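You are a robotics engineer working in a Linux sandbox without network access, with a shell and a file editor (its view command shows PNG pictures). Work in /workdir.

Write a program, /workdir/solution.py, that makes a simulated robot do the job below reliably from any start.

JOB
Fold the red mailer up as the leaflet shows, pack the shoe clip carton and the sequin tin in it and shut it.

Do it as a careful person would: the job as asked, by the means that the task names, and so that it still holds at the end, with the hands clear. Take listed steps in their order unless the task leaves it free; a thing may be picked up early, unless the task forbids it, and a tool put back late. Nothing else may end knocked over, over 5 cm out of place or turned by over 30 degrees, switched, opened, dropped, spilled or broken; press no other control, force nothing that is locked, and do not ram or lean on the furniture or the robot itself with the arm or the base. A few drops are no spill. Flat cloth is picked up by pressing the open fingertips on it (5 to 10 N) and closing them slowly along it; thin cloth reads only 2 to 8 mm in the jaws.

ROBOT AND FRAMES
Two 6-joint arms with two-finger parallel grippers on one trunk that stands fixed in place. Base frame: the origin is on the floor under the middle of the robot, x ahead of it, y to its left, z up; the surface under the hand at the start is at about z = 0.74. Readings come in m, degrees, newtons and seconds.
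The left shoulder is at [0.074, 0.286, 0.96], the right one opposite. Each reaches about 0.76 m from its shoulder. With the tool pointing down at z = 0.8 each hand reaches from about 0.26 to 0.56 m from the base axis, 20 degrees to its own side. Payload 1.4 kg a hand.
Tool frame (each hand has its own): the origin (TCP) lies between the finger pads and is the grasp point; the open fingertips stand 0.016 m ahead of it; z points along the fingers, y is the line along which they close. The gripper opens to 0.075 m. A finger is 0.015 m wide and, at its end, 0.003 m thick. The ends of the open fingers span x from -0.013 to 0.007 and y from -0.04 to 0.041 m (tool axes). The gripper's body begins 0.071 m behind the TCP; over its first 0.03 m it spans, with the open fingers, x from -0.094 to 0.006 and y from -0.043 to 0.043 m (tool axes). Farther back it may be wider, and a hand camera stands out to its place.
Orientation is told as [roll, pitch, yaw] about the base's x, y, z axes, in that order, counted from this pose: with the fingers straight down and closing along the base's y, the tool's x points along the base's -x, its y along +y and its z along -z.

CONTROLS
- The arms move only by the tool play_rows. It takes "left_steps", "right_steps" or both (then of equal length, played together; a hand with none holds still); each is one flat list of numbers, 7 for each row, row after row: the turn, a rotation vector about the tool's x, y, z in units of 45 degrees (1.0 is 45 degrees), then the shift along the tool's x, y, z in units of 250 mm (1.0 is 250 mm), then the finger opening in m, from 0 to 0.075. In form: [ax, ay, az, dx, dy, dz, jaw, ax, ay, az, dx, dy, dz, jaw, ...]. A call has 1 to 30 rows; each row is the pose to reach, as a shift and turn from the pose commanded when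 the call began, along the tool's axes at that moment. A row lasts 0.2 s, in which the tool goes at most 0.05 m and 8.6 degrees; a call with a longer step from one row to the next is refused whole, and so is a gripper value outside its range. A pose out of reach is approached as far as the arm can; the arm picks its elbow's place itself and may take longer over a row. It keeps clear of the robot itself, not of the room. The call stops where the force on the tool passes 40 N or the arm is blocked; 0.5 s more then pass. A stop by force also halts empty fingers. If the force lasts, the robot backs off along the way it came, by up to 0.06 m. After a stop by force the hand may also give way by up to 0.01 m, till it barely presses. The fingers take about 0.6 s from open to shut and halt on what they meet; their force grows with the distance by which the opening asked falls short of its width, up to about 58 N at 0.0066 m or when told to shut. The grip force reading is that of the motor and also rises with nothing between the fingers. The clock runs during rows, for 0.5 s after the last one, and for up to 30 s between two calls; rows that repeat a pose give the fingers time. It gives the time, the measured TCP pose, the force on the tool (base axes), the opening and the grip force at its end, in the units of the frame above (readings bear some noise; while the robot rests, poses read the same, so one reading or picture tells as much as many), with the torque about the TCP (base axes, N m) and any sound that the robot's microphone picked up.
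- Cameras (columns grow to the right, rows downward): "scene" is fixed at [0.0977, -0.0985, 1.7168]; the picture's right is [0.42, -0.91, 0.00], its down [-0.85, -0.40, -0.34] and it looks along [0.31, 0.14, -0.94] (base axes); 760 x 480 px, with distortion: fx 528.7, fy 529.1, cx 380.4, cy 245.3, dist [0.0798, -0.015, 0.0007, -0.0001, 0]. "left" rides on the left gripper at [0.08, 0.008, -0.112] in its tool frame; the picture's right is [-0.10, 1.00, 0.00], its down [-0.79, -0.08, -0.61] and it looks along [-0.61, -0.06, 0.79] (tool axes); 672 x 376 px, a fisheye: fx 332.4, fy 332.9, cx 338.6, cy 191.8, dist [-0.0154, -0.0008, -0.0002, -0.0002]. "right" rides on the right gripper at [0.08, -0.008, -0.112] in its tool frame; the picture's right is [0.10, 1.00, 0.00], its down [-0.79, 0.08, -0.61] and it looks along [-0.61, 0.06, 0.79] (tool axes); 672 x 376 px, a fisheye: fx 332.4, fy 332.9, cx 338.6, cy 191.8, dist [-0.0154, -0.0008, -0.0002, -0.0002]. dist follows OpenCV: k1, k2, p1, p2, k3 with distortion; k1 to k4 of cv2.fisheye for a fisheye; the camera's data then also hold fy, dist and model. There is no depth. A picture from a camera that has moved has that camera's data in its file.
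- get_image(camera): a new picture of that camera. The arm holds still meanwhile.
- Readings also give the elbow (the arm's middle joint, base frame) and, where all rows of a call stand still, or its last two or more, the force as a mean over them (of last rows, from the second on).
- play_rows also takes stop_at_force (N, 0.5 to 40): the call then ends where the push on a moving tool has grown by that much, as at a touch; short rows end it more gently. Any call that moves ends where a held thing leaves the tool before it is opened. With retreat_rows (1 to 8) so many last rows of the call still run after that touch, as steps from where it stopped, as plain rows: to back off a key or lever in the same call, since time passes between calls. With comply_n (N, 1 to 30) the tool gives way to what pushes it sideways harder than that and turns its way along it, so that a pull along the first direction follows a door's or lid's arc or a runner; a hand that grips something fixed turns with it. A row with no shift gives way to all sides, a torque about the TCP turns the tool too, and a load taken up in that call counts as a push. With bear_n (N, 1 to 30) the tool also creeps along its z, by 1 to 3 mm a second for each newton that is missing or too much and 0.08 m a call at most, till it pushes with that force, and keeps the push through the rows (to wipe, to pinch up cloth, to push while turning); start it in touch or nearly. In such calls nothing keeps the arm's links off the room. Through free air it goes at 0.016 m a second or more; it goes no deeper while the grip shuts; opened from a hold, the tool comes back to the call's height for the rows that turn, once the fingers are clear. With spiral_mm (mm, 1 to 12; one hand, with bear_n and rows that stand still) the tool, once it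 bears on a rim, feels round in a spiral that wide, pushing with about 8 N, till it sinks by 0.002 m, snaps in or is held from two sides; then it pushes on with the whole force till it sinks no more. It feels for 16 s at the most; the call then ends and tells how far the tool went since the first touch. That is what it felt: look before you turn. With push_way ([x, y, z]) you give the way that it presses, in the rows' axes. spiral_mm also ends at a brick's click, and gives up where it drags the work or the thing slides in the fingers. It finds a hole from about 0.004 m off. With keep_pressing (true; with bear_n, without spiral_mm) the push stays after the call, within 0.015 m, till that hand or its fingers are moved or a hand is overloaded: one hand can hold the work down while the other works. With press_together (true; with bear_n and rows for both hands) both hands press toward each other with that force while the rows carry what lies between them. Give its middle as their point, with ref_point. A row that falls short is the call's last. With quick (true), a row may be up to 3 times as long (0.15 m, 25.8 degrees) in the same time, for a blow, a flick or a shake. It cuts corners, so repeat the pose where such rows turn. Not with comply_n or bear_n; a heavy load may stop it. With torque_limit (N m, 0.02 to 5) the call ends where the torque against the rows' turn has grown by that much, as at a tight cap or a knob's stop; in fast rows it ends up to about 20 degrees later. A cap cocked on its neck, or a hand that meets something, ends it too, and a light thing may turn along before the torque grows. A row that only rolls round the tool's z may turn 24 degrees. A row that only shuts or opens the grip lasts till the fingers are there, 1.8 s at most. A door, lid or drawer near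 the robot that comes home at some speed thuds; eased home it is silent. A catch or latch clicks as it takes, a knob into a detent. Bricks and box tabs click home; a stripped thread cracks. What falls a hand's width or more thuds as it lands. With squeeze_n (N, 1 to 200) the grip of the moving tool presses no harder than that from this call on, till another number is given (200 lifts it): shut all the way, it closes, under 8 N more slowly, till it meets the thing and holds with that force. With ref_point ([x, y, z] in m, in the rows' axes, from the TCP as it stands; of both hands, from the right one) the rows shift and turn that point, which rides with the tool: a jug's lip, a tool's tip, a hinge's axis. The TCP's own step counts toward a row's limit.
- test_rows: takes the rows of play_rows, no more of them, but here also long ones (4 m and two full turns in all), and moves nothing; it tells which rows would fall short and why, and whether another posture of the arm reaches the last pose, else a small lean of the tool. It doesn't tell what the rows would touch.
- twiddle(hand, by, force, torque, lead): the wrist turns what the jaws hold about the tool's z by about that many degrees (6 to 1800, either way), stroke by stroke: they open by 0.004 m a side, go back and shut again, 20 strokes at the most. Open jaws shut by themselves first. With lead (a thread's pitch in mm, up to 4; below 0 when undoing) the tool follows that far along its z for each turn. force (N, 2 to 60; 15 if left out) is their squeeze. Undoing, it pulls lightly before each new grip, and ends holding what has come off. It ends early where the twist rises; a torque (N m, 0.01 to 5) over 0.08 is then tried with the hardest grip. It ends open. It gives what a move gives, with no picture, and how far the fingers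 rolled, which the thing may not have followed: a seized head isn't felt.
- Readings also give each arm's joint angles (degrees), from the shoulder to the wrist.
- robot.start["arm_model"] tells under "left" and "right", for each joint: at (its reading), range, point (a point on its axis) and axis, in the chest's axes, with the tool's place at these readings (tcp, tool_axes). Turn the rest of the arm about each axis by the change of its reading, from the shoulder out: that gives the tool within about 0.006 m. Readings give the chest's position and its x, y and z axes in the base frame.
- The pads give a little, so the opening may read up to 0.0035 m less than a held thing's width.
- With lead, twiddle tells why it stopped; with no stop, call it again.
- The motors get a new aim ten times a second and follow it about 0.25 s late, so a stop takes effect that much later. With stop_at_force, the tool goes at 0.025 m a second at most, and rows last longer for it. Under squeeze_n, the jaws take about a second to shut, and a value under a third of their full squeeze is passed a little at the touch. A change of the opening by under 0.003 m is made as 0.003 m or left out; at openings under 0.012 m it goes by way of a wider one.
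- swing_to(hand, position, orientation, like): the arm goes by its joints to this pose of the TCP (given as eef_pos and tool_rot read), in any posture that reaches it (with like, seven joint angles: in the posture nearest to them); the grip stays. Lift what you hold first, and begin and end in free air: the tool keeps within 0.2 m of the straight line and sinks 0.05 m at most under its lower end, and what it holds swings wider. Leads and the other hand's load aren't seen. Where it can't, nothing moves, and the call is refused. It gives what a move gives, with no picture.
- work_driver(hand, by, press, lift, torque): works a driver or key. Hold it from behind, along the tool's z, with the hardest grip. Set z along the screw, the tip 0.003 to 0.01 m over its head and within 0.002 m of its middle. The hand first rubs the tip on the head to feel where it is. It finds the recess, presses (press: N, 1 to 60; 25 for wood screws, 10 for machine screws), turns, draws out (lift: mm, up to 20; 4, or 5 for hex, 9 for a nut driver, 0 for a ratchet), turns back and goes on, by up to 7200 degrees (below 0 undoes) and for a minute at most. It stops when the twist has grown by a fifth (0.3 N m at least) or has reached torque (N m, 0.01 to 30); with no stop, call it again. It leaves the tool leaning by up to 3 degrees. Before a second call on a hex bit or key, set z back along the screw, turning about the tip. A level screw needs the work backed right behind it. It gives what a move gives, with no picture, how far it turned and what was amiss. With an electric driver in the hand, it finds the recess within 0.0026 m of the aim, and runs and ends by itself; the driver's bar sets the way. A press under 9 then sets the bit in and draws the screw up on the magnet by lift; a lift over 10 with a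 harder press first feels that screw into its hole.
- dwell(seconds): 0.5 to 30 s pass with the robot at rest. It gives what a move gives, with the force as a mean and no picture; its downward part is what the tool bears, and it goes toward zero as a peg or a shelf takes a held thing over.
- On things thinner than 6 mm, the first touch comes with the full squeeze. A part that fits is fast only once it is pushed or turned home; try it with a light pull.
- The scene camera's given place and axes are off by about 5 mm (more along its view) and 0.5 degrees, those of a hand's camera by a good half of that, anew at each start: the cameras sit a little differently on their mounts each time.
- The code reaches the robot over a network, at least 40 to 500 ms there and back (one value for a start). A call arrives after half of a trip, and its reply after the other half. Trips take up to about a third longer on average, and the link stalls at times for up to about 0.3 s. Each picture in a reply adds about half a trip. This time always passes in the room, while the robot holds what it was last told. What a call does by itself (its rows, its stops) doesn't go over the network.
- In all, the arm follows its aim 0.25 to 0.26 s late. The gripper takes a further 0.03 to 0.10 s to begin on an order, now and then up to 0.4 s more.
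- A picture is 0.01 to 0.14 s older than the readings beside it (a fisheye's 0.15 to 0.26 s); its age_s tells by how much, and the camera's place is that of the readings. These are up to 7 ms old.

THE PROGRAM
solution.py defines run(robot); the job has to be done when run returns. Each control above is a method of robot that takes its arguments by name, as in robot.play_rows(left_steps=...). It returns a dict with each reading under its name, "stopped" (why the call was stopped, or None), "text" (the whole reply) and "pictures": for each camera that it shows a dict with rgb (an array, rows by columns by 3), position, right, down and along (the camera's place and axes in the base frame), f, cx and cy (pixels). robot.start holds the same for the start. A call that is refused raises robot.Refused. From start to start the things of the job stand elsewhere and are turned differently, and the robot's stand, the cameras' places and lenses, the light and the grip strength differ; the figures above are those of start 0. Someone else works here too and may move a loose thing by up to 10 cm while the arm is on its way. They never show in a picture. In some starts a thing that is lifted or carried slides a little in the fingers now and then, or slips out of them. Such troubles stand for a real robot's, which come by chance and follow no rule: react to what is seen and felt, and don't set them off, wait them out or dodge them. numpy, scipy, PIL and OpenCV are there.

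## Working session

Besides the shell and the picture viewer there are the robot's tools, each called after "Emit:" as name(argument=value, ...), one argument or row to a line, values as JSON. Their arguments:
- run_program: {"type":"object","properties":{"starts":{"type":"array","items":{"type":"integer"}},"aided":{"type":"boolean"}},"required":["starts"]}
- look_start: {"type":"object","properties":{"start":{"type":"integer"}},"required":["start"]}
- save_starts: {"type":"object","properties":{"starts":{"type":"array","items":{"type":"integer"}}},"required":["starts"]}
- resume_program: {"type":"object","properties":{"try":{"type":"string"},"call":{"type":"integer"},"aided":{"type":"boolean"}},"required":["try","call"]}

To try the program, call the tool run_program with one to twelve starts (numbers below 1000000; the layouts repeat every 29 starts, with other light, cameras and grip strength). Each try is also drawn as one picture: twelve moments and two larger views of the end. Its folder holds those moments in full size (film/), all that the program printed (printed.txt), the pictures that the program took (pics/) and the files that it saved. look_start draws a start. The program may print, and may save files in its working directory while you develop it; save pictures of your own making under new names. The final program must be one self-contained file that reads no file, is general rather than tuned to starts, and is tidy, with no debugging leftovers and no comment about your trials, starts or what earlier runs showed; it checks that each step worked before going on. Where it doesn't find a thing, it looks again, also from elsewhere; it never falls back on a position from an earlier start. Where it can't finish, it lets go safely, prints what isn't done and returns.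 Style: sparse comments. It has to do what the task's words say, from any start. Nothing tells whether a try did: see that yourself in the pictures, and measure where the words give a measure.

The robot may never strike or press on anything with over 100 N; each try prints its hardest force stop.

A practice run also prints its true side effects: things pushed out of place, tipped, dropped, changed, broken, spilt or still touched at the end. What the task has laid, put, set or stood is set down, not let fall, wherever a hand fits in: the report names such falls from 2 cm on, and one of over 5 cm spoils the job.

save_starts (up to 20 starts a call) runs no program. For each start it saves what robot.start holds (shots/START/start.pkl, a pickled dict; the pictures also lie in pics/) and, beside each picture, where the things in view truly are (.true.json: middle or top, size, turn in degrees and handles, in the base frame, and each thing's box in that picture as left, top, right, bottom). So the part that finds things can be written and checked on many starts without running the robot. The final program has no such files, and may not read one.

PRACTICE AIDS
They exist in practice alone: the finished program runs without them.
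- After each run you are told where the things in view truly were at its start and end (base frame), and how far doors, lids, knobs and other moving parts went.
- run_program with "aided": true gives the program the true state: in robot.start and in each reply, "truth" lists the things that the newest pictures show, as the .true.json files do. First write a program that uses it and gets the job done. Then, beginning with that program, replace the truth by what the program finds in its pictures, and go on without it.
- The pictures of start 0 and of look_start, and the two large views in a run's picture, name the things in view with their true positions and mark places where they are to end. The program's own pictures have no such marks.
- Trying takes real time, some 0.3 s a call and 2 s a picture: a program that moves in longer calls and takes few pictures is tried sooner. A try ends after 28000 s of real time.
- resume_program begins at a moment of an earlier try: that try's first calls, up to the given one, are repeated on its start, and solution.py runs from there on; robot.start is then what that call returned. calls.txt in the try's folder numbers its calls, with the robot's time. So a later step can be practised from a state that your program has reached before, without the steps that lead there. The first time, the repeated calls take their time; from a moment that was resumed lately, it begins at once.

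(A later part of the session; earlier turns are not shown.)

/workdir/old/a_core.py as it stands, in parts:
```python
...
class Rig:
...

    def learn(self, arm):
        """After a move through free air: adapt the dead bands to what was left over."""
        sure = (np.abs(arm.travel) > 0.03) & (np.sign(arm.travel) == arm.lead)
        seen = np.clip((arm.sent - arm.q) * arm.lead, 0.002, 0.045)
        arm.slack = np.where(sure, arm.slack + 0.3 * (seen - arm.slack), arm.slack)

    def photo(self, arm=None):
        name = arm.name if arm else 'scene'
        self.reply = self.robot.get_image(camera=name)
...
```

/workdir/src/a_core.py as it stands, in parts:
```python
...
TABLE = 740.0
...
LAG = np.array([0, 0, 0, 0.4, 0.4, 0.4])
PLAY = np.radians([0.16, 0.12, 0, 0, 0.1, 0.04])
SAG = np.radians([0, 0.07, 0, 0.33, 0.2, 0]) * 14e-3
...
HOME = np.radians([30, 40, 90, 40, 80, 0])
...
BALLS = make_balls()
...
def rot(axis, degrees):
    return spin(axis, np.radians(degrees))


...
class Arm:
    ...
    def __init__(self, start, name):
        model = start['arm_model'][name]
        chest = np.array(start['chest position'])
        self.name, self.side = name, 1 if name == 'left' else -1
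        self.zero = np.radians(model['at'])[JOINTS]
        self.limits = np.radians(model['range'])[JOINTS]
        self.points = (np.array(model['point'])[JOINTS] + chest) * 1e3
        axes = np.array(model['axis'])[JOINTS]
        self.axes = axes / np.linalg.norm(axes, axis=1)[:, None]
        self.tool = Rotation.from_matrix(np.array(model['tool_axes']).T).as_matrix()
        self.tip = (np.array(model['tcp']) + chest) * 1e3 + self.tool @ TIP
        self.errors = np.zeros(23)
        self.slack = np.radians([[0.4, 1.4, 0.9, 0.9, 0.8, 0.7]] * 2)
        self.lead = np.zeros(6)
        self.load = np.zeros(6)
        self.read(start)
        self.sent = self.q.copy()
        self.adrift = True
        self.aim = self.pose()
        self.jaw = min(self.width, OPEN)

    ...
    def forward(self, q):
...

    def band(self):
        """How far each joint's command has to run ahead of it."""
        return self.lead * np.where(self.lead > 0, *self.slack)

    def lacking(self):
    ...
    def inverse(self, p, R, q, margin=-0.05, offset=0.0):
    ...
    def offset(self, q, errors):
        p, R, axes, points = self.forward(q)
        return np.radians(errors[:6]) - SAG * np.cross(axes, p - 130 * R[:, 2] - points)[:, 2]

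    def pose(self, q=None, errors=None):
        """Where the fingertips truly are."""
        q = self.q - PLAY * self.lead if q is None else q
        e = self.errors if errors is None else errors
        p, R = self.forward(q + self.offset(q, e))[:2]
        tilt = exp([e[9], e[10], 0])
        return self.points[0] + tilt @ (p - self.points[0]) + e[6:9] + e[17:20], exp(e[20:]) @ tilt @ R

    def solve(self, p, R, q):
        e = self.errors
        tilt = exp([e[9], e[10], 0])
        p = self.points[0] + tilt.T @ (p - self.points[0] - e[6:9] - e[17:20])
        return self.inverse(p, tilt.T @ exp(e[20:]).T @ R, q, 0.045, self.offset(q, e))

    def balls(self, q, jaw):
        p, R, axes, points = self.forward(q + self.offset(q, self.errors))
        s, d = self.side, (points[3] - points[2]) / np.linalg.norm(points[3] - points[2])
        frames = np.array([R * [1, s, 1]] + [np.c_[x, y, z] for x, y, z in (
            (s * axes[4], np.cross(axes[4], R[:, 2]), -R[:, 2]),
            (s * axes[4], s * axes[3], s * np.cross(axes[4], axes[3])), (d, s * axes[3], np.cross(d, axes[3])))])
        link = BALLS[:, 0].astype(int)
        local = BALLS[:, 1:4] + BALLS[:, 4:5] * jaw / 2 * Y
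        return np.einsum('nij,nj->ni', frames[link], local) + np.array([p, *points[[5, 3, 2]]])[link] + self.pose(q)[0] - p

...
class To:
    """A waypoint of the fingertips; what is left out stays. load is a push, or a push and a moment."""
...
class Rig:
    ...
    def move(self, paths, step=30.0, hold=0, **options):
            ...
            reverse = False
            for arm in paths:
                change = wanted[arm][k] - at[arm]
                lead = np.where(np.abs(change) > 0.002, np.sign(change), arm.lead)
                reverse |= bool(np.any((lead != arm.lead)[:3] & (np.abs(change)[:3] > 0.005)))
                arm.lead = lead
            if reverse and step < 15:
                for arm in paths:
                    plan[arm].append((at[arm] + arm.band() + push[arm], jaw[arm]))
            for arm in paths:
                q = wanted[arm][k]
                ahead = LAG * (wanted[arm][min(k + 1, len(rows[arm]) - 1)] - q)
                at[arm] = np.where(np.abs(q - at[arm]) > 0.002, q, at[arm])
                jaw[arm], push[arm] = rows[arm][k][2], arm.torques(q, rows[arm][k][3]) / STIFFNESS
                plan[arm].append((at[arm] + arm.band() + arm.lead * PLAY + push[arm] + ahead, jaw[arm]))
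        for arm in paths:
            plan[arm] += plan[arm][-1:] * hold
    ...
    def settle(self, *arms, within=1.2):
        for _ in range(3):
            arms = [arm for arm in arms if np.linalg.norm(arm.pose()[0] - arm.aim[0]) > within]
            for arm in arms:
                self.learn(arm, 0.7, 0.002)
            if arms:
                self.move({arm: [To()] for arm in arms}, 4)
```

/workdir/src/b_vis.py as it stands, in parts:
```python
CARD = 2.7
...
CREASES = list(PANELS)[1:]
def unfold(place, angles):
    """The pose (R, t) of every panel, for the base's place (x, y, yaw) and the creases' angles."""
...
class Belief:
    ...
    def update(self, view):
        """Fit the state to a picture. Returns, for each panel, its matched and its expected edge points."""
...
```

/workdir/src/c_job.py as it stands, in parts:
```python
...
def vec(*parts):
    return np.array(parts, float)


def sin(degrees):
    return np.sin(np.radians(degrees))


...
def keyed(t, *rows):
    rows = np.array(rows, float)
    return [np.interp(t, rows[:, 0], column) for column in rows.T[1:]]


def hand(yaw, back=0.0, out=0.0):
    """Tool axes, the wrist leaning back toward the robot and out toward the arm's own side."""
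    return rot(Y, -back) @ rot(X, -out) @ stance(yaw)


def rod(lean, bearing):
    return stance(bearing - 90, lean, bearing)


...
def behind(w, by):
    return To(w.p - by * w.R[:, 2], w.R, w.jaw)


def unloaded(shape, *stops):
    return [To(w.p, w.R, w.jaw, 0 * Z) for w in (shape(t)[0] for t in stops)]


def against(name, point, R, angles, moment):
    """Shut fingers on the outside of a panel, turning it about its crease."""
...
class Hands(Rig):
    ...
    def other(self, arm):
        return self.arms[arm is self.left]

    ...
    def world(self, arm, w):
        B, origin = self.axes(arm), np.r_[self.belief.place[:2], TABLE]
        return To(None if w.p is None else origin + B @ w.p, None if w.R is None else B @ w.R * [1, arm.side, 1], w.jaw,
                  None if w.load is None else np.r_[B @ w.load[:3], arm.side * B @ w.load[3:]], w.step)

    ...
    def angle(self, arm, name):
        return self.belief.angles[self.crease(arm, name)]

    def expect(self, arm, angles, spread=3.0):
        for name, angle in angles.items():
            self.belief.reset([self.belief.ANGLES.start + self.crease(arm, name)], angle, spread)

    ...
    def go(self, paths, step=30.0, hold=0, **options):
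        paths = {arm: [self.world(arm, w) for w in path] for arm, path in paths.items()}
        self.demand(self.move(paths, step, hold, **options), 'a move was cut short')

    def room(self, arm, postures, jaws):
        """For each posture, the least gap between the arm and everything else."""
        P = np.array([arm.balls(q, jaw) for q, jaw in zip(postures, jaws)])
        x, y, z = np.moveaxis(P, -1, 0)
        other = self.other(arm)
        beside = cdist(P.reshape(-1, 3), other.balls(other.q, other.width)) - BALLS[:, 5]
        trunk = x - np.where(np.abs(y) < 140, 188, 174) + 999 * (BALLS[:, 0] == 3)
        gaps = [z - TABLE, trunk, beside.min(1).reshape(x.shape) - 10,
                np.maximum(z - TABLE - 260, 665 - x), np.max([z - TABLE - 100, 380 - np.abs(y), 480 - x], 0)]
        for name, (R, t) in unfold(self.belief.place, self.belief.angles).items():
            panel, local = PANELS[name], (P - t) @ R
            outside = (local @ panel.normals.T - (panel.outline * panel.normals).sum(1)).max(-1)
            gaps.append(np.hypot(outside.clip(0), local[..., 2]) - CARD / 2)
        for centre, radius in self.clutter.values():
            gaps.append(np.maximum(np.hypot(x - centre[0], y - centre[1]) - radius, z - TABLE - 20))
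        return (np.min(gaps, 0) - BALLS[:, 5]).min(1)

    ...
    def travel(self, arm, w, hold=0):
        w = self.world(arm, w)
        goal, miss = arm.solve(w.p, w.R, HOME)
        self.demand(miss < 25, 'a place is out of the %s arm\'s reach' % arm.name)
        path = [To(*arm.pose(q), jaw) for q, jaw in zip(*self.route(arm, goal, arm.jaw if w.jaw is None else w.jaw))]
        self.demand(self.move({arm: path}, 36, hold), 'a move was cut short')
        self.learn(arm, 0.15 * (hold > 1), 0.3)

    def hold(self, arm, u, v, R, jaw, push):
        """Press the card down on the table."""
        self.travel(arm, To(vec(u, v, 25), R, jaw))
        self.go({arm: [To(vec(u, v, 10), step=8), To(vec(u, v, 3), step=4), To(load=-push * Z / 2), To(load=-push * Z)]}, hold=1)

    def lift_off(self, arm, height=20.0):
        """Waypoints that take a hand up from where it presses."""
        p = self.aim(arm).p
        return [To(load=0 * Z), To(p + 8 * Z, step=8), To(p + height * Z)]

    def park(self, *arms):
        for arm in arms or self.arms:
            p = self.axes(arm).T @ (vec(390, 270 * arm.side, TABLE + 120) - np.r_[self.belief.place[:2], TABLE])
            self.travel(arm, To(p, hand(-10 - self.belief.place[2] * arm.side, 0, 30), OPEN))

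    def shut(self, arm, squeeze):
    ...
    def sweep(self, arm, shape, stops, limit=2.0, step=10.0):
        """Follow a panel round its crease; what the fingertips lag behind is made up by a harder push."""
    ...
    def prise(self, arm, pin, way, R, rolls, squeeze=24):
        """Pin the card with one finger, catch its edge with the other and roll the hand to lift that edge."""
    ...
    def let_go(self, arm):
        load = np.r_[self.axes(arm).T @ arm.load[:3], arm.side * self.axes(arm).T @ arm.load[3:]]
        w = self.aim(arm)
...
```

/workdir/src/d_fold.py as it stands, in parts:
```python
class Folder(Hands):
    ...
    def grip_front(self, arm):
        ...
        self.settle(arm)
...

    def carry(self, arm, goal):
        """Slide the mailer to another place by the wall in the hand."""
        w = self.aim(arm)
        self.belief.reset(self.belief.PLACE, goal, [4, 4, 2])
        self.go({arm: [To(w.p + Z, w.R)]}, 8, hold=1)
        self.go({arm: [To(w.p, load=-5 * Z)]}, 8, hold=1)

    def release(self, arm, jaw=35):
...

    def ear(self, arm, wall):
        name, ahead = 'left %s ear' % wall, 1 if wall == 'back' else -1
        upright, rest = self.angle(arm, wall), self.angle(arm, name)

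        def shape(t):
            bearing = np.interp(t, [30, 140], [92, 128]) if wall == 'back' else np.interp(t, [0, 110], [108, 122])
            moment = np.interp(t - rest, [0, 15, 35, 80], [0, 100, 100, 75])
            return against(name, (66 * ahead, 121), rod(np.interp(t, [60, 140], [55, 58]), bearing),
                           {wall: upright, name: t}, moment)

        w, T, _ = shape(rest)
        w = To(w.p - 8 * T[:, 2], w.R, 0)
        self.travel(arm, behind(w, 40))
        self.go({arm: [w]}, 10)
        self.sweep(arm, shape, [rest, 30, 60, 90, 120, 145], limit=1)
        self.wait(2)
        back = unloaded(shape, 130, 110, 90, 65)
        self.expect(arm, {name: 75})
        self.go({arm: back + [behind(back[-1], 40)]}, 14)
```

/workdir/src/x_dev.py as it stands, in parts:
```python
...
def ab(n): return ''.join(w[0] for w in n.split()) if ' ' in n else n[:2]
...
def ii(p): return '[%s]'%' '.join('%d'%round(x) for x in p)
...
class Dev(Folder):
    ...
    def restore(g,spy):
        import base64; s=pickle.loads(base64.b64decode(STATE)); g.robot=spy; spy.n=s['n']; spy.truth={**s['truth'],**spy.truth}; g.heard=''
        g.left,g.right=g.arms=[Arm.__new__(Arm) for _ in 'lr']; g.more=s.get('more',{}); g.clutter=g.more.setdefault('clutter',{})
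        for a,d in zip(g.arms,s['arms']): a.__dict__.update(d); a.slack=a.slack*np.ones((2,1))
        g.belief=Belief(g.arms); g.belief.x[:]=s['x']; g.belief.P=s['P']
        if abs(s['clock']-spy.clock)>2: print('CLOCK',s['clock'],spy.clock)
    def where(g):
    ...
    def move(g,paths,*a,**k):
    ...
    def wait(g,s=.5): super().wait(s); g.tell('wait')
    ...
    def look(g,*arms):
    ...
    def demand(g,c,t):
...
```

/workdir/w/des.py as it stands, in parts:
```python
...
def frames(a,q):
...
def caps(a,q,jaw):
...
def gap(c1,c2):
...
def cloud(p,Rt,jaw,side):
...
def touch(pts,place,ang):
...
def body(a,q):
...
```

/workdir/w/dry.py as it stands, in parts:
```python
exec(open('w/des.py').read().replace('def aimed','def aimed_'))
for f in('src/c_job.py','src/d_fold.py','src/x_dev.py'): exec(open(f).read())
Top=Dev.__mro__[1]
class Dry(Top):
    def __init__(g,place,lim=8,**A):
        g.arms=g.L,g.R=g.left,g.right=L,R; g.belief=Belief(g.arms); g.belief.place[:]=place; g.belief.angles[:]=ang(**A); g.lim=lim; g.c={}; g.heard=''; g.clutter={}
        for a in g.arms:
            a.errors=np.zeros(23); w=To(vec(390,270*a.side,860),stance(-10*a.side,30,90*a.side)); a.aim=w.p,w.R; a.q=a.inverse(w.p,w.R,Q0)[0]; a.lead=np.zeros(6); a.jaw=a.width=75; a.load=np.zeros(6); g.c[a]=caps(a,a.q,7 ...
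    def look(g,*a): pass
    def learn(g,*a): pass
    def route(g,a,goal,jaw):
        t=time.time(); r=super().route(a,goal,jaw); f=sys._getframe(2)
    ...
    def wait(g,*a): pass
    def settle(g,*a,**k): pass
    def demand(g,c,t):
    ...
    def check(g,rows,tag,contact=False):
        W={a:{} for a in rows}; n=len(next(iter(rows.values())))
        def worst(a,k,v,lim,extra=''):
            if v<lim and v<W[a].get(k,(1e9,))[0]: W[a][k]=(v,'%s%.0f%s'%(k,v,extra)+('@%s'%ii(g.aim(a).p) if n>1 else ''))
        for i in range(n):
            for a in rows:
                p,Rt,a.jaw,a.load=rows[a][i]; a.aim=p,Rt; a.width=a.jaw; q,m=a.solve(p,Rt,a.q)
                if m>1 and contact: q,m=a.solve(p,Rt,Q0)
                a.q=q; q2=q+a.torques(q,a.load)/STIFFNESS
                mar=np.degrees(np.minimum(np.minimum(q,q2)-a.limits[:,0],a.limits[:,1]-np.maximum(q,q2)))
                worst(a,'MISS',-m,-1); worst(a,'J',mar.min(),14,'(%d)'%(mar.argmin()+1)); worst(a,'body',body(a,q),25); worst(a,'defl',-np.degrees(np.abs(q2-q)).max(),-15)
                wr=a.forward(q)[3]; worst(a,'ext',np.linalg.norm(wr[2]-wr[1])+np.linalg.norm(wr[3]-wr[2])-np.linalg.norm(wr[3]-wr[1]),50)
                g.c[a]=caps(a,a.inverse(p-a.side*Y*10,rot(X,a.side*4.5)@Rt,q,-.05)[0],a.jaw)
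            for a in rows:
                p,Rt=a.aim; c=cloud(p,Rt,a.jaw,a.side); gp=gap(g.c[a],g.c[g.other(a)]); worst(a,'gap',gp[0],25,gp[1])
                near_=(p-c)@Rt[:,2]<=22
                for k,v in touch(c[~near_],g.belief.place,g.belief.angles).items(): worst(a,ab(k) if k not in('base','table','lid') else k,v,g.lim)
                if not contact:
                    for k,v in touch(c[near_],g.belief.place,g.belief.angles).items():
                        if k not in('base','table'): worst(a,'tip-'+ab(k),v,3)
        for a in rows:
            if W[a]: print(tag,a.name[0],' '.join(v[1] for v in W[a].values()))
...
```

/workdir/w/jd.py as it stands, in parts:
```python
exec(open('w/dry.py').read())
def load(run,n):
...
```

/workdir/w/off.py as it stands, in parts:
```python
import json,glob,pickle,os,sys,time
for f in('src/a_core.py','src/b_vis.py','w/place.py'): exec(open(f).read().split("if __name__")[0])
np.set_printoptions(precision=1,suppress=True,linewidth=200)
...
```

```bash
cd /workdir; python - <<'E'
s=open('src/a_core.py').read()
s=s.replace("        self.slack = np.radians([[0.4, 1.4, 0.9, 0.9, 0.8, 0.7]] * 2)\n","        self.slack = self.usual = SLACK\n")
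s=s.replace("PLAY = np","SLACK = np.radians([[0.38, 1.2, 0.72, 0.77, 0.85, 0.65], [0.38, 1.7, 0.9, 0.82, 1.15, 0.67]])\nPLAY = np")
s=s.replace('''    def band(self):
        """How far each joint's command has to run ahead of it."""
        return self.lead * np.where(self.lead > 0, *self.slack)
''','''    def burden(self, q):
        """How the joints' friction grows with the weight that they bear."""
        p, R, axes, points = self.forward(q)
        centre = p - 130 * R[:, 2]
        return np.array([1, 0.15 + abs(np.cross(axes[1], points[2] + points[3] + centre - 3 * points[1])[2]) / 1100,
                         1, 1, 0.75 + abs(np.cross(axes[4], centre - points[4])[2]) / 130, 1])

    def band(self, q):
        """How far each joint's command has to run ahead of it."""
        return self.lead * np.where(self.lead > 0, *self.slack) * self.burden(q)
''')
s=s.replace("at[arm] + arm.band()","at[arm] + arm.band(at[arm])")
a=s.index("    def learn("); b=s.index("    def settle(")
s=s[:a]+'''    def learn(self, arm):
        """After a move through free air: adapt the dead bands to what was left over."""
        sure = (arm.travel * arm.lead > 0.002) & (arm.lead == [[1], [-1]])
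        seen = np.clip((arm.sent - arm.q) * arm.lead / arm.burden(arm.q), 0.002, 0.045)
        arm.slack = arm.slack + 0.7 * (seen - arm.slack) * sure
        arm.usual = arm.usual + 0.08 * (seen - arm.usual) * sure

'''+s[b:]
s=s.replace("self.learn(arm, 0.7, 0.002)","self.learn(arm)")
open('src/a_core.py','w').write(s)
s=open('src/c_job.py').read()
s=s.replace("        self.demand(self.move({arm: path}, 36, hold), 'a move was cut short')\n        self.learn(arm, 0.15 * (hold > 1), 0.3)\n","        arm.slack = arm.usual\n        self.demand(self.move({arm: path}, 36, hold), 'a move was cut short')\n")
a=s.index("        P = np.array([arm.balls"); b=s.index("        for name, (R, t) in unfold(self.belief.place, self.belief.angles).items():\n            panel, local")
s=s[:a]+'''        other = self.other(arm)
        read = np.array([arm.balls(q, jaw) for q, jaw in zip(postures, jaws)])
        P = np.array([arm.balls(q, jaw, True) for q, jaw in zip(postures, jaws)])
        x, y, z = np.moveaxis(P, -1, 0)
        beside = cdist(read.reshape(-1, 3), other.balls(other.q, other.width)) - BALLS[:, 5]
        trunk = read[..., 0] - np.where(np.abs(read[..., 1]) < 140, 184, 170) + 999 * (BALLS[:, 0] == 3)
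        gaps = [z - TABLE, trunk, beside.min(1).reshape(x.shape) - 10,
                np.maximum(z - TABLE - 260, 665 - x), np.max([z - TABLE - 100, 380 - np.abs(y), 480 - x], 0)]
'''+s[b:]
open('src/c_job.py','w').write(s)
s=open('src/a_core.py').read()
s=s.replace("    def balls(self, q, jaw):\n        p, R, axes, points = self.forward(q + self.offset(q, self.errors))","    def balls(self, q, jaw, true=False):\n        p, R, axes, points = self.forward(q + self.offset(q, self.errors) * true)")
s=s.replace("        return np.einsum('nij,nj->ni', frames[link], local) + np.array([p, *points[[5, 3, 2]]])[link] + self.pose(q)[0] - p","        origins = np.array([p, *points[[5, 3, 2]]]) + (self.pose(q)[0] - p) * true\n        return np.einsum('nij,nj->ni', frames[link], local) + origins[link]")
open('src/a_core.py','w').write(s)
s=open('src/x_dev.py').read()
s=s.replace("a.__dict__.update(d); a.slack=a.slack*np.ones((2,1))","a.__dict__.update(d); a.__dict__.update({} if 'usual' in d else dict(usual=SLACK,slack=SLACK))")
open('src/x_dev.py','w').write(s)
s=open('w/dry.py').read()
s=s.replace("a.errors=np.zeros(23);","a.errors=np.zeros(23); a.errors[[3,6]]=err;").replace("lim=8,**A","lim=8,err=(5,22),**A").replace("def learn(g,*a): pass","def learn(g,*a): pass\n    def shut(g,a,s): a.jaw=a.width=0; return 2.5")
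s=s.replace("g.c[a]=caps(a,a.inverse(p-a.side*Y*10,rot(X,a.side*4.5)@Rt,q,-.05)[0],a.jaw)","g.c[a]=caps(a,q,a.jaw)").replace("worst(a,'body',body(a,q),25)","worst(a,'body',body(a,q),12)")
open('w/dry.py','w').write(s)

s=open('src/d_fold.py').read()
a=s.index("    def ear(")
s=s[:a]+'''    def ear(self, arm, wall):
        name, ahead = 'left %s ear' % wall, 1 if wall == 'back' else -1
        upright, rest = self.angle(arm, wall), self.angle(arm, name)

        def shape(t):
            # The fingertips spiral down and outward, so that their friction draws the wall upright.
            lean, height, reach = keyed(t, (0, upright, 84, 30), (75, 90, 74, 36), (140, 91, 70, 38))
            bearing = np.interp(t, [30, 140], [92, 128]) if wall == 'back' else np.interp(t, [0, 110], [106, 120])
            moment = np.interp(t - rest, [0, 15, 35, 80], [0, 60, 80, 70])
            return against(name, (height * ahead, 85 + reach), rod(55, bearing), {wall: lean, name: t}, moment)

        w, T, _ = shape(rest)
        w = To(w.p - 8 * T[:, 2], w.R, 0)
        self.travel(arm, behind(w, 35))
        self.go({arm: [w]}, 10)
        self.sweep(arm, shape, [rest, 30, 60, 90, 120, 145], limit=1)
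        self.wait(2)
        back = unloaded(shape, 130, 110, 90, 65)
        self.expect(arm, {name: 75})
        self.go({arm: back + [behind(back[-1], 35)]}, 14)
'''
open('src/d_fold.py','w').write(s)
E
cat > w/d14.py <<'E'
exec(open('w/dry.py').read())
g=Dry((377,3,18),fr=85,ba=79,lfe=-11,rfe=-11)
g.grip_front(g.R); g.carry(g.R,(445,0,0)); g.ear(g.L,'back'); g.ear(g.L,'front'); g.park(g.L); g.release(g.R)
E
python w/d14.py
cat > w/e36.py <<'E'
def run(robot):
    g=Dev(robot); L,R=g.arms; g.quiet=False
    g.carry(R,(448,0,0)); g.look(L)
    g.ear(L,'back'); g.ear(L,'front'); g.park(L); g.look(L); g.release(R); g.look(None)
E
./mk w/e36.py 054 104
```

```text
carry:100 r fr0@[-54 45 31] tip-fr0@[-54 45 31]
carry:101 r fr0 tip-fr0
  route ear:120 l n12 t0.0 room 44..1..1
  sweep145 l lw2
ear:126 l lbe0@[20 63 20] lw6@[20 63 20] tip-lbe0@[20 63 20]
ear:121 l lfe8@[-93 108 30]
  sweep120 l lbe5
  sweep145 l fr3 lfe1 lbe6
ear:126 l lfe0@[-17 67 20] lbe2@[-17 67 20] tip-lfe0@[-17 67 20]
release:104 r fr0@[-54 45 30] tip-fr0@[-54 45 30]
```

Emit:
resume_program(
  try="runs/054_start9",
  call=104,
  aided=true,
)

```text
start 9: the program ran to its end; ended at 282 s after 26 calls; force stops 0; side effects: none; picture: runs/056_start9/film.png
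truly, at the start (base frame, m): red mailer middle [0.381, 0.036, 0.741], turned -85.0 degrees; shoe clip carton middle [0.395, -0.337, 0.748], turned -159.0 degrees; red mailer inside top [0.385, 0.037, 0.743], turned -85.0 degrees; sequin tin middle [0.462, 0.338, 0.748], turned -87.0 degrees; red mailer right front ear middle [0.311, -0.078, 0.741], turned to -0.0 degrees (shut 90.0, open 0.0); red mailer right outer wall middle [0.391, -0.081, 0.741], turned to -0.0 degrees (shut 90.0, open 0.0); red mailer right wall top middle [0.394, -0.114, 0.741], turned to -0.0 degrees (shut 90.0, open 0.0); red mailer front wall middle [0.301, 0.029, 0.741], turned to 0.0 degrees (shut 90.0, open 0.0); red mailer right inner wall middle [0.397, -0.146, 0.741], turned to -0.0 degrees (shut 90.0, open 0.0); red mailer right back ear middle [0.47, -0.064, 0.741], turned to 0.0 degrees (shut 90.0, open 0.0); red mailer left front ear middle [0.293, 0.137, 0.741], turned to -0.0 degrees (shut 90.0, open 0.0); red mailer left outer wall middle [0.371, 0.154, 0.741], turned to -0.0 degrees (shut 90.0, open 0.0); red mailer left wall top middle [0.368, 0.187, 0.741], turned to -0.0 degrees (shut 90.0, open 0.0); red mailer left inner wall middle [0.365, 0.219, 0.741], turned to -0.0 degrees (shut 90.0, open 0.0); red mailer back wall middle [0.462, 0.043, 0.741], turned to -0.0 degrees (shut 90.0, open 0.0); red mailer left back ear middle [0.451, 0.15, 0.741], turned to 0.0 degrees (shut 90.0, open 0.0)
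truly, at the end (base frame, m): red mailer middle [0.457, 0.005, 0.741], turned -93.0 degrees; shoe clip carton middle [0.395, -0.337, 0.748], turned -159.0 degrees; red mailer inside top [0.461, 0.005, 0.743], turned -93.0 degrees; sequin tin middle [0.462, 0.338, 0.748], turned -87.0 degrees; red mailer right inner wall middle [0.448, -0.177, 0.742], turned to 0.2 degrees (shut 90.0, open 0.0); red mailer left inner wall middle [0.467, 0.188, 0.742], turned to -0.1 degrees (shut 90.0, open 0.0); red mailer right wall top middle [0.449, -0.146, 0.742], turned to -0.2 degrees (shut 90.0, open 0.0); red mailer left wall top middle [0.465, 0.156, 0.742], turned to 0.1 degrees (shut 90.0, open 0.0); red mailer right front ear middle [0.394, -0.099, 0.769], turned to -11.2 degrees (shut 90.0, open 0.0); red mailer left front ear middle [0.414, 0.115, 0.77], turned to 11.4 degrees (shut 90.0, open 0.0); red mailer right outer wall middle [0.451, -0.113, 0.742], turned to 0.3 degrees (shut 90.0, open 0.0); red mailer left outer wall middle [0.463, 0.123, 0.742], turned to 0.0 degrees (shut 90.0, open 0.0); red mailer right back ear middle [0.516, -0.106, 0.766], turned to -1.0 degrees (shut 90.0, open 0.0); red mailer right lid wing middle [0.553, -0.098, 0.839], turned to 1.1 degrees (shut 90.0, open 0.0); red mailer left back ear middle [0.508, 0.096, 0.776], turned to 68.3 degrees (shut 90.0, open 0.0); red mailer left lid wing middle [0.563, 0.098, 0.839], turned to 1.2 degrees (shut 90.0, open 0.0)
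truly, parts that move: red mailer right front ear turns from 90 (shut) to 0 (open) degrees: -0 at the start, -11.3 to -0 on the way, -11.2 at the end; red mailer right outer wall turns from 90 (shut) to 0 (open) degrees: -0 at the start, -0.1 to 0.3 on the way, 0.3 at the end; red mailer right wall top turns from 90 (shut) to 0 (open) degrees: -0 at the start, -0.2 to -0 on the way, -0.2 at the end; red mailer front wall turns from 90 (shut) to 0 (open) degrees: 0 at the start, 0 to 91 on the way, 85.7 at the end; red mailer right inner wall turns from 90 (shut) to 0 (open) degrees: -0 at the start, -0 to 0.3 on the way, 0.2 at the end; red mailer right back ear turns from 90 (shut) to 0 (open) degrees: 0 at the start, -1.1 to 0 on the way, -1 at the end; red mailer left front ear turns from 90 (shut) to 0 (open) degrees: -0 at the start, -11.3 to 26.3 on the way, 11.4 at the end; red mailer left outer wall turns from 90 (shut) to 0 (open) degrees: -0 at the start, -0 to -0 on the way, 0 at the end
#105 carry r[-51 43 31]e[-24 1 -1] w2.5 | fr91 ba76 lfe-11 rfe-11 box[421 7 0 0] 
#106 carry r[-51 43 30]e[-21 0 0] w2.5 |  box[425 8 0 0] 
#107 look [252 259] off[ 1.1 -7.3 -0.3] |  
#108 travel l[78 143 47]e[0 1 0] w10.9 |  
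#109 ear l[79 115 28]e[-2 -1 0] |  
#110 sweep l[46 117 31]e[-4 -1 -1] | ba94 lbe30 
#111 sweep l[26 108 27]e[-9 -2 -2] | ba88 lbe69 
#112 sweep l[15 90 23]e[-1 0 0] | ba78 lbe89 
#113 sweep l[17 69 21]e[4 3 0] | lbe114 
#114 sweep l[26 56 19]e[6 1 4] | ba71 lbe137 
#115 wait |  box[427 8 -1 0] 
#116 ear l[16 134 46]e[-2 1 -2] | fr89 ba60 lbe68 box[434 9 -1 0] 
#117 travel l[-93 137 55]e[-3 1 0] |  
#118 ear l[-85 109 35]e[-1 0 1] |  
#119 sweep l[-41 117 30]e[6 0 4] | lfe22 
#120 sweep l[-23 106 26]e[-5 -2 -1] | fr87 lfe25 box[444 8 -2 0] 
#121 sweep l[-15 91 23]e[-11 1 -6] | ba62 box[450 7 -3 0] 
#122 sweep l[-15 73 21]e[-12 1 -4] | fr85 box[454 4 -3 0] 
#123 sweep l[-23 58 19]e[-19 -3 -5] |  
#124 wait |  
#125 ear l[-33 129 45]e[2 2 1] | lfe12 box[457 5 -3 0] 
#126 travel l[-37 269 120]e[0 0 -1] |  
#127 look [244 253] off[ 1.2 -7.2  0.2] |  
#128 release r[-62 59 72]e[0 -5 0] |  
#129 travel r[-54 271 120]e[3 -1 0] |  
#130 look [335 347] off[ 2.  -7.4  0.1] |
```

```bash
cd /workdir; cat > w/d15.py <<'E'
exec(open('w/dry.py').read())
g=Dry((420,0,0),fr=85,ba=79,lfe=-11,rfe=-11); g.grip_front(g.R); a=g.L
def score(wall,t,H,h,r,lean):
    k=1 if wall=='back' else -1; name='left %s ear'%wall
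    w,T,A=against(name,(h*k,85+r),hand(*H),{wall:lean,name:t},80); W=g.world(a,w); q,m=a.solve(W.p,W.R,HOME); g.expect(a,A)
    c=cloud(W.p,W.R,0,1); c=np.r_[c,a.balls(q,0,True)[BALLS[:,0]==0]]; T_=touch(c,g.belief.place,g.belief.angles); T_.pop(name)
    for n in list(T_):
        if n in('base','table','left outer','left top','left inner'): T_[n]+=6
    if wall=='front': T_['left back ear']+=8
    off=-((w.p+TABLE*Z-unfold((0,0,0),g.belief.angles)[name][1])@T[:,2])-1.35
    T_['J']=np.degrees(np.minimum(q-a.limits[:,0],a.limits[:,1]-q).min())-m; T_['body']=body(a,q)+5; T_['gap']=gap(caps(a,q,0),g.c[g.R])[0]-10; T_['off']=22-off
    n=min(T_,key=T_.get); return T_[n],ab(n) if ' ' in n else n,off
for wall in 'back','front':
  for t,h,r in((0,84,30),(30,80,32),(60,76,35),(90,73,36),(120,71,37),(145,70,38)):
    o=[]
    for H in [(y,b,x) for y in(-110,-90,-70,-50) for b in(-20,-10,0,10,20,30,40) for x in(25,35,42,50)]:
        s=min(score(wall,t,H,h,r,l) for l in((78,93) if wall=='back' else (87,))); o.append((round(s[0]),H,s[1],round(s[2])))
    o.sort(reverse=True); print(wall,t,*['%d%s%s/%d'%(x[0],ii(x[1]),x[2],x[3]) for x in o[:7]])
  g.expect(a,{'left back ear':85,'back':80})
E
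time python w/d15.py
```

```text
back 0 15[-50 -20 50]off/7 7[-50 -10 50]lw/9 5[-50 -20 42]lw/7 4[-50 -20 35]lw/7 3[-70 -10 50]lw/8 3[-70 -20 50]lw/7 2[-50 10 50]lw/13
back 30 7[-50 -20 50]lw/5 6[-50 40 50]lw/6 6[-90 20 50]off/16 5[-70 30 50]lw/9 4[-50 -10 50]lw/4 4[-70 40 50]off/18 4[-110 10 50]lw/12
back 60 13[-110 20 50]off/9 12[-90 40 50]off/10 12[-90 30 50]off/10 12[-110 30 50]off/10 12[-110 10 50]lw/7 11[-50 40 42]lw/8 11[-70 40 50]off/11
back 90 18[-110 20 50]off/4 16[-70 30 42]lfe/6 16[-110 20 42]off/6 15[-70 30 50]table/4 15[-90 30 50]lfe/3 15[-90 20 50]lw/3 15[-90 20 42]lw/6
back 120 11[-70 30 50]lfe/3 11[-90 20 42]lw/4 10[-90 20 50]lw/4 10[-110 20 42]lfe/4 9[-110 20 50]lfe/3 8[-70 30 42]lfe/4 5[-90 30 50]lfe/3
back 145 9[-90 30 50]front/3 6[-70 40 50]table/3 6[-70 30 50]lw/4 6[-90 30 42]gap/2 3[-70 40 42]lfe/3 2[-50 40 42]lid/4 1[-70 30 42]gap/3
front 0 18[-90 20 50]off/4 18[-90 20 42]off/4 18[-90 20 35]off/4 17[-70 20 50]off/5 17[-70 20 42]off/5 17[-70 20 35]off/5 17[-90 10 42]off/5
front 30 19[-90 20 50]off/3 19[-90 20 42]off/3 19[-110 20 50]off/3 19[-110 20 42]off/3 19[-110 10 50]off/3 19[-110 10 42]off/3 19[-110 0 50]off/3
front 60 19[-50 30 50]off/3 19[-50 30 42]off/3 19[-50 20 50]off/3 19[-70 30 50]off/3 19[-90 30 50]off/3 19[-110 20 50]off/3 19[-110 10 50]off/3
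front 90 19[-90 10 50]off/3 19[-90 0 50]off/3 19[-90 -10 50]off/3 18[-50 20 50]off/4 18[-70 30 50]off/4 18[-70 20 50]off/4 18[-70 10 50]off/4
front 120 19[-50 20 50]off/3 18[-70 10 50]off/4 18[-70 0 50]lw/4 18[-90 -10 50]off/4 18[-110 -10 50]off/4 18[-110 -20 50]off/4 17[-90 0 50]off/5
front 145 18[-90 -10 50]off/4 18[-110 -20 50]off/4 15[-110 -10 50]off/7 14[-90 -20 50]lid/3 13[-70 0 50]front/3 13[-90 0 50]front/5 13[-110 -20 42]gap/4
real	0m14.105s
user	0m13.936s
sys	0m0.091s
```

```bash
cd /workdir; python - <<'E'
s=open('w/d15.py').read()
s=s[:s.index("for wall in 'back','front':")]+'''
for t,h,r in((0,84,30),(30,80,32),(60,76,35),(90,73,36),(120,71,37),(145,70,38)):
    o=[]
    for y in(0,-20,-40,-60,-80):
        o.append(max((round(s[0]),H,s[1],round(s[2])) for H in [(y,b,x) for b in(-10,0,10,20,30,40) for x in(45,50,55,60)] for s in [min(score('back',t,H,h,r,l) for l in(78,93))]))
    print(t,*['%d%s%s/%d'%(x[0],ii(x[1]),x[2],x[3]) for x in o])
'''
open('w/d16.py','w').write(s)
E
python w/d16.py
```

```text
0 16[0 -10 60]off/6 14[-20 -10 60]off/8 13[-40 -10 60]off/9 13[-60 -10 60]off/9 2[-80 30 60]lw/11
30 16[0 30 60]off/6 16[-20 20 60]off/6 17[-40 -10 60]off/5 8[-60 40 50]off/14 7[-80 20 60]table/7
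60 17[0 30 55]off/5 18[-20 -10 60]lw/4 9[-40 40 45]lw/4 11[-60 40 45]off/11 12[-80 40 50]off/10
90 10[0 -10 60]lw/2 2[-20 40 45]lw/3 4[-40 40 45]lw/4 6[-60 40 45]lfe/5 17[-80 30 50]lfe/3
120 3[0 -10 60]back/4 2[-20 -10 60]back/7 0[-40 40 45]lw/3 2[-60 40 50]table/3 10[-80 30 50]lfe/3
145 1[0 0 60]back/19 0[-20 40 45]lw/3 0[-40 40 45]lw/4 3[-60 40 45]lfe/3 10[-80 30 45]lw/3
```

```bash
cd /workdir; python - <<'E'
s=open('src/d_fold.py').read()
a=s.index("    def ear(")
s=s[:a]+'''    def ear(self, arm, wall):
        name, ahead = 'left %s ear' % wall, 1 if wall == 'back' else -1
        upright, rest = self.angle(arm, wall), self.angle(arm, name)
        stances = {'back': [(0, 0, 0, 57), (25, -10, 26, 56), (45, -40, 40, 48), (65, -72, 38, 48), (90, -82, 30, 48)],
                   'front': [(0, -90, 20, 45), (90, -90, 8, 47), (145, -90, -8, 48)]}[wall]

        def shape(t, farther=0):
            # The fingertips spiral down and outward, so that their friction draws the wall upright.
            lean, height, reach = keyed(t, (0, upright, 82, 32), (75, 88, 75, 36), (140, 90, 72, 38))
            moment = np.interp(t - rest, [0, 15, 35, 80], [0, 60, 80, 80])
            return against(name, (height * ahead, 85 + reach + farther), hand(*keyed(t, *stances)),
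                           {wall: lean, name: t}, moment)

        w, T, _ = shape(rest)
        w = To(w.p - 8 * T[:, 2], w.R, 0)
        self.travel(arm, behind(w, 35))
        self.go({arm: [w]}, 10)
        self.sweep(arm, shape, [rest, 30, 60, 90, 120, 146], limit=1)
        self.wait(2)
        back = unloaded(lambda t: shape(t, 3), 135, 120, 100, 78)
        self.expect(arm, {name: 80})
        self.go({arm: back + [To(back[-1].p + 20 * Y), behind(To(back[-1].p + 20 * Y, back[-1].R), 20)]}, 14)
'''
s=s.replace("self.go({arm: [To(w.p + Z, w.R)]}, 8, hold=1)\n        self.go({arm: [To(w.p, load=-5 * Z)]}, 8, hold=1)","self.go({arm: [To(w.p + Z, w.R)]}, 8, hold=1)\n        self.go({arm: [To(w.p, load=-10 * Z)]}, 8, hold=1)")
open('src/d_fold.py','w').write(s)
E
cat > w/d14.py <<'E'
exec(open('w/dry.py').read())
g=Dry((377,3,18),fr=85,ba=79,lfe=-11,rfe=-11)
g.grip_front(g.R); g.carry(g.R,(420,0,0)); g.ear(g.L,'back'); g.ear(g.L,'front'); g.park(g.L); g.release(g.R)
E
python w/d14.py
cat > w/e36.py <<'E'
def run(robot):
    g=Dev(robot); L,R=g.arms; g.quiet=False
    g.carry(R,(425,0,0)); g.look(L)
    g.ear(L,'back'); g.ear(L,'front'); g.park(L); g.look(L); g.release(R); g.look(None)
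    g.quiet=True; g.grip_front(L); g.carry(L,(425,0,0)); g.look(R)
    g.ear(R,'back'); g.ear(R,'front'); g.park(R); g.release(L); g.look(L,R,None)
E
./mk w/e36.py 054 101
```

```text
carry:100 r fr0@[-63 49 31] tip-fr0@[-63 49 31]
carry:101 r fr0 tip-fr0
ear:128 l lbe0@[19 59 22] tip-lbe0@[12 83 25]
  route ear:122 l n9 t0.0 room 33..-9..-9
ear:123 l body-10@[-83 130 45]
  sweep90 l lfe8
ear:128 l lfe0@[-18 61 22] tip-lfe0@[-13 71 23]
release:104 r fr1@[-54 45 30] tip-fr0@[-54 45 30]
```

```bash
cd /workdir; sed -i "s/'front': \[(0, -90, 20, 45), (90, -90, 8, 47)/'front': [(0, -90, 11, 43), (90, -90, 6, 47)/" src/d_fold.py; sed -i 's/420,0,0/430,0,0/' w/d14.py; sed -i 's/425,0,0/432,0,0/g' w/e36.py; python w/d14.py | grep -v tip-; ./mk w/e36.py 054 101
```

```text
(no output)
```

Emit:
resume_program(
  try="runs/054_start9",
  call=101,
  aided=true,
)

```text
start 9: the program ran to its end; ended at 358 s after 58 calls; force stops 0; side effects: none; picture: runs/057_start9/film.png
truly, at the start (base frame, m): red mailer middle [0.381, 0.036, 0.741], turned -85.0 degrees; shoe clip carton middle [0.395, -0.337, 0.748], turned -159.0 degrees; red mailer inside top [0.385, 0.037, 0.743], turned -85.0 degrees; sequin tin middle [0.462, 0.338, 0.748], turned -87.0 degrees; red mailer right front ear middle [0.311, -0.078, 0.741], turned to -0.0 degrees (shut 90.0, open 0.0); red mailer right outer wall middle [0.391, -0.081, 0.741], turned to -0.0 degrees (shut 90.0, open 0.0); red mailer right wall top middle [0.394, -0.114, 0.741], turned to -0.0 degrees (shut 90.0, open 0.0); red mailer front wall middle [0.301, 0.029, 0.741], turned to 0.0 degrees (shut 90.0, open 0.0); red mailer right inner wall middle [0.397, -0.146, 0.741], turned to -0.0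 degrees (shut 90.0, open 0.0); red mailer right back ear middle [0.47, -0.064, 0.741], turned to 0.0 degrees (shut 90.0, open 0.0); red mailer left front ear middle [0.293, 0.137, 0.741], turned to -0.0 degrees (shut 90.0, open 0.0); red mailer left outer wall middle [0.371, 0.154, 0.741], turned to -0.0 degrees (shut 90.0, open 0.0); red mailer left wall top middle [0.368, 0.187, 0.741], turned to -0.0 degrees (shut 90.0, open 0.0); red mailer left inner wall middle [0.365, 0.219, 0.741], turned to -0.0 degrees (shut 90.0, open 0.0); red mailer back wall middle [0.462, 0.043, 0.741], turned to -0.0 degrees (shut 90.0, open 0.0); red mailer left back ear middle [0.451, 0.15, 0.741], turned to 0.0 degrees (shut 90.0, open 0.0)
truly, at the end (base frame, m): red mailer middle [0.43, 0.013, 0.741], turned -89.0 degrees; shoe clip carton middle [0.395, -0.337, 0.748], turned -159.0 degrees; red mailer inside top [0.434, 0.013, 0.743], turned -89.0 degrees; sequin tin middle [0.462, 0.338, 0.748], turned -87.0 degrees; red mailer left inner wall middle [0.426, 0.195, 0.742], turned to -0.0 degrees (shut 90.0, open 0.0); red mailer right inner wall middle [0.433, -0.17, 0.742], turned to 0.2 degrees (shut 90.0, open 0.0); red mailer left wall top middle [0.427, 0.163, 0.742], turned to 0.2 degrees (shut 90.0, open 0.0); red mailer right wall top middle [0.433, -0.138, 0.742], turned to -0.2 degrees (shut 90.0, open 0.0); red mailer left outer wall middle [0.428, 0.131, 0.742], turned to 0.2 degrees (shut 90.0, open 0.0); red mailer left front ear middle [0.396, 0.097, 0.772], turned to 88.9 degrees (shut 90.0, open 0.0); red mailer right outer wall middle [0.432, -0.105, 0.742], turned to 0.0 degrees (shut 90.0, open 0.0); red mailer left back ear middle [0.473, 0.113, 0.774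], turned to 50.7 degrees (shut 90.0, open 0.0); red mailer left lid wing middle [0.517, 0.113, 0.844], turned to 1.2 degrees (shut 90.0, open 0.0); red mailer right front ear middle [0.399, -0.078, 0.772], turned to 78.3 degrees (shut 90.0, open 0.0); red mailer right lid wing middle [0.52, -0.084, 0.844], turned to 1.1 degrees (shut 90.0, open 0.0); red mailer right back ear middle [0.472, -0.076, 0.775], turned to 77.7 degrees (shut 90.0, open 0.0)
truly, parts that move: red mailer right front ear turns from 90 (shut) to 0 (open) degrees: -0 at the start, -11.3 to 138.8 on the way, 78.3 at the end; red mailer right outer wall turns from 90 (shut) to 0 (open) degrees: -0 at the start, -0.1 to 0.6 on the way, 0 at the end; red mailer right wall top turns from 90 (shut) to 0 (open) degrees: -0 at the start, -0.2 to -0 on the way, -0.2 at the end; red mailer front wall turns from 90 (shut) to 0 (open) degrees: 0 at the start, 0 to 88.2 on the way, 84.5 at the end; red mailer right inner wall turns from 90 (shut) to 0 (open) degrees: -0 at the start, -0 to 0.3 on the way, 0.2 at the end; red mailer right back ear turns from 90 (shut) to 0 (open) degrees: 0 at the start, -1.1 to 137.9 on the way, 77.7 at the end; red mailer left front ear turns from 90 (shut) to 0 (open) degrees: -0 at the start, -11.3 to 156.8 on the way, 88.9 at the end; red mailer left outer wall turns from 90 (shut) to 0 (open) degrees: -0 at the start, -0 to 0.3 on the way, 0.2 at the end
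#102 carry r[-54 45 31]e[-1 -1 -1] w2.5 | fr85 ba78 lfe-11 rfe-11 box[428 8 1 0] 
#103 carry r[-54 45 30]e[-1 0 0] w2.5 |  
#104 look [279 286] off[ 1.2 -7.3 -0.2] |  
#105 travel l[77 146 45]e[-2 0 0] w14.9 |  
#106 ear l[77 117 27]e[-3 -1 1] |  
#107 sweep l[46 118 30]e[-7 -4 0] | fr88 ba90 lbe36 box[429 7 1 2] 
#108 sweep l[28 112 28]e[7 2 5] | ba94 lbe39 
#109 sweep l[16 90 25]e[2 0 1] | fr86 ba85 lbe90 box[429 7 0 0] 
#110 sweep l[17 70 23]e[-2 -6 3] | ba73 lbe52 
#111 sweep l[27 56 22]e[6 -3 8] |  
#112 wait |  
#113 ear l[8 135 37]e[2 1 0] |  
#114 travel l[-82 137 56]e[-4 1 -1] |  
#115 ear l[-76 113 30]e[-4 1 -2] |  
#116 sweep l[-41 117 30]e[4 -2 5] | lfe24 box[432 6 -1 0] 
#117 sweep l[-25 108 27]e[-2 -1 -1] | lfe47 
#118 sweep l[-16 90 25]e[-3 1 -1] | lfe87 
#119 sweep l[-16 72 23]e[-1 -5 1] | lfe130 
#120 sweep l[-26 56 22]e[-3 1 -1] | lfe155 
#121 wait |  
#122 ear l[-17 133 40]e[-1 1 -2] | lfe89 
#123 travel l[-36 271 120]e[0 1 2] |  
#124 look [204 210] off[ 1.  -6.5  0.6] |  
#125 release r[-58 61 72]e[1 -3 1] |  
#126 travel r[-36 271 120]e[1 0 0] |  
#127 look [342 349] off[ 2.2 -7.9  0.6] |  
#132 wait |  box[434 6 -1 0] 
#133 carry l[-54 45 31]e[3 -1 0] w2.5 |  box[432 8 0 0] 
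#135 look [178 193] off[ 3.2 -8.3 -0.4] |  
#138 sweep r[47 118 30]e[-8 -4 -1] | ba86 rbe30 box[430 8 0 2] 
#139 sweep r[29 112 28]e[2 -2 3] | ba93 rbe43 
#140 sweep r[16 90 25]e[3 1 3] | ba88 rbe83 box[429 9 0 0] 
#141 sweep r[17 70 23]e[0 -2 2] | ba75 rbe114 
#142 sweep r[27 56 22]e[5 1 2] | ba70 rbe138 
#144 ear r[8 135 37]e[2 -2 2] | rbe78 
#147 sweep r[-43 117 30]e[5 -6 4] | rfe31 box[431 12 1 0] 
#148 sweep r[-26 109 28]e[5 -1 2] | rfe55 
#149 sweep r[-16 90 25]e[3 0 3] | rfe82 
#150 sweep r[-16 72 23]e[1 0 -1] | rfe108 
#151 sweep r[-26 56 22]e[-2 1 -1] | rfe138 
#153 ear r[-17 133 40]e[0 -1 0] | rfe78 
#159 look [209 224][225 242][343 353] off[ 1.4 -7.6  0.2] |
```

```bash
cd /workdir; python - <<'E'
s=open('src/d_fold.py').read()
s=s.replace("keyed(t, (0, upright, 82, 32), (75, 88, 75, 36), (140, 90, 72, 38))","keyed(t, (0, upright, 82, 30), (70, 88, 76, 33), (115, ends, 75, 33))")
s=s.replace("        upright, rest = self.angle(arm, wall), self.angle(arm, name)\n","        upright, rest = self.angle(arm, wall), self.angle(arm, name)\n        ends = min(upright + 3, 88)\n")
s=s.replace("[rest, 30, 60, 90, 120, 146]","[rest] + [t for t in (30, 60, 90, 120, 146) if t > rest + 10]")
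s+='''
    def hold_floor(self, arm):
        self.hold(arm, -6, 26, hand(0, 26, 20), 0, 14)

    def flap(self, outer, top, inner, reach):
        """A point on the outside of the inner wall, the wall's axes (normal last) and the angles."""
        angles = {'left outer': outer, 'left top': top, 'left inner': inner}
        T, t = unfold((0, 0, 0), [angles.get(crease, 0) for crease in CREASES])['left inner']
        return T @ [-18, 154.1 + reach, -CARD / 2] + t - TABLE * Z, T, angles

    def raise_side(self, arm):
        rest = [self.angle(arm, 'left ' + name) for name in ('outer', 'top', 'inner')]

        def shape(t):
            bend = np.interp(t, [0, 30], [0, 11])
            tip, T, angles = self.flap(rest[0] + t, rest[1] + bend, rest[2] + bend, 38)
            R = hand(0, 0, np.interp(t, [0, 40, 80], [69, 62, 52]))
            return To(tip - 25 * R[:, 1], R, 50, np.interp(t, [0, 30], [0, 2]) * T[:, 2]), T, angles

        R = hand(0, 0, 69)
        self.travel(arm, To(vec(-18, 222, 25) - 25 * R[:, 1], R, 50))
        self.go({arm: [To(vec(-18, 222, 8) - 25 * R[:, 1])]}, 6)
        self.settle(arm)
        self.go({arm: [To(vec(-18, 220, 3.3) - 25 * R[:, 1]), To(vec(-18, 192, 3.8) - 25 * R[:, 1])]}, 6)
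        self.sweep(arm, shape, [0, 15, 35, 60, 80], limit=1)
        back = unloaded(shape, 65, 50, 35, 20)
        self.expect(arm, {'left outer': 35, 'left top': rest[1] + 4, 'left inner': rest[2] + 4}, 6)
        self.go({arm: back + [behind(back[-1], 35)]}, 16)

    def roll_side(self, arm):
        rest = [self.angle(arm, 'left ' + name) for name in ('outer', 'top', 'inner')]
        start, bent = sum(rest), rest[1] + rest[2]

        def shape(t):
            outer = np.interp(t, [start, start + 50, 115 + bent], [rest[0], rest[0] + 28, 90])
            fold = t - outer
            tip, T, angles = self.flap(outer, fold / 2, fold / 2, 37)
            out, back = keyed(t, (60, 52, 10), (130, 50, 18), (155, 30, 22), (180, 18, 24), (210, 4, 24), (240, 0, 24))
            R = hand(0, back, out)
            tip = tip + np.interp(t, [150, 220], [3, 0]) * R[:, 1] + 6 * sin(back) * max(0, -T[2, 2]) * Z
            jaw = np.clip((91 - tip[1]) / R[1, 1], 12, 50) if t > 180 else 50
            push = np.interp(t, [start, start + 50, 115 + bent, 145 + bent], [0, 2, 2, 4.5]) * T[:, 2]
            lacking = 190 - np.cross(tip - [0, 88, 0], push)[0] if t > 180 else 0
            return To(tip + jaw / 2 * R[:, 1], R, jaw, push - np.clip(lacking / tip[2], 0, 5) * Y), T, angles

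        w, T, _ = shape(start)
        self.travel(arm, To(w.p - 22 * T[:, 2], w.R, 50))
        self.sweep(arm, shape, [start, start + 25] + [t for t in range(100, 261, 20) if t > start + 35], limit=1.5)
'''
open('src/d_fold.py','w').write(s)
E
cat > w/d14.py <<'E'
exec(open('w/dry.py').read())
g=Dry((430,5,0),fr=85,ba=75,lfe=85,rfe=78,rbe=78,lbe=51)
g.hold_floor(g.R); g.ear(g.L,'back'); g.park(g.L); g.go({g.R:g.lift_off(g.R)}); g.park(g.R); print('side')
g.prise(g.R,(-28,137.5),Y,hand(0,18,0),(7,14,21,28,35),15); g.let_go(g.R); g.expect(g.R,{'left top':5,'left inner':4}); g.park(g.R)
g.hold_floor(g.L); g.raise_side(g.R); g.roll_side(g.R)
E
python w/d14.py
```

```text
hold_floor:132 r rfe1@[-6 26 10]
ear:124 l table8@[40 119 29] tip-lbe3@[40 119 29]
ear:129 l lbe0@[29 62 30] tip-lbe0@[24 71 31]
<module>:3 r rfe1@[-6 26 3]
side
prise:202 r tip-ri1@[-28 175 3] tip-ro0@[-28 175 3]
prise:203 r tip-ri0
prise:205 r tip-ri1@[-28 173 5]
prise:205 r fr3 rfe0
let_go:211 r fr1@[-30 164 25] rfe0@[-28 168 19] rbe0@[-28 168 19] tip-ro0@[-28 168 19] tip-rt1@[-28 168 19]
hold_floor:132 l lfe4@[-6 26 10]
  route raise_side:150 r n13 t0.0 room 39..-38..-38
raise_side:153 r table5@[-18 211 27] ri7@[-18 183 27] tip-ri0@[-18 183 27]
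raise_side:157 r ri2@[-18 135 104] tip-ri0@[-18 146 97]
  route roll_side:176 r n7 t0.0 room 3..3..10
  sweep220 r rfe5 ro4 rt4
  sweep240 r gap21l4/l4 rfe0 ro1 rt3
  sweep260 r rfe0 ro1 rt3 ri4
```

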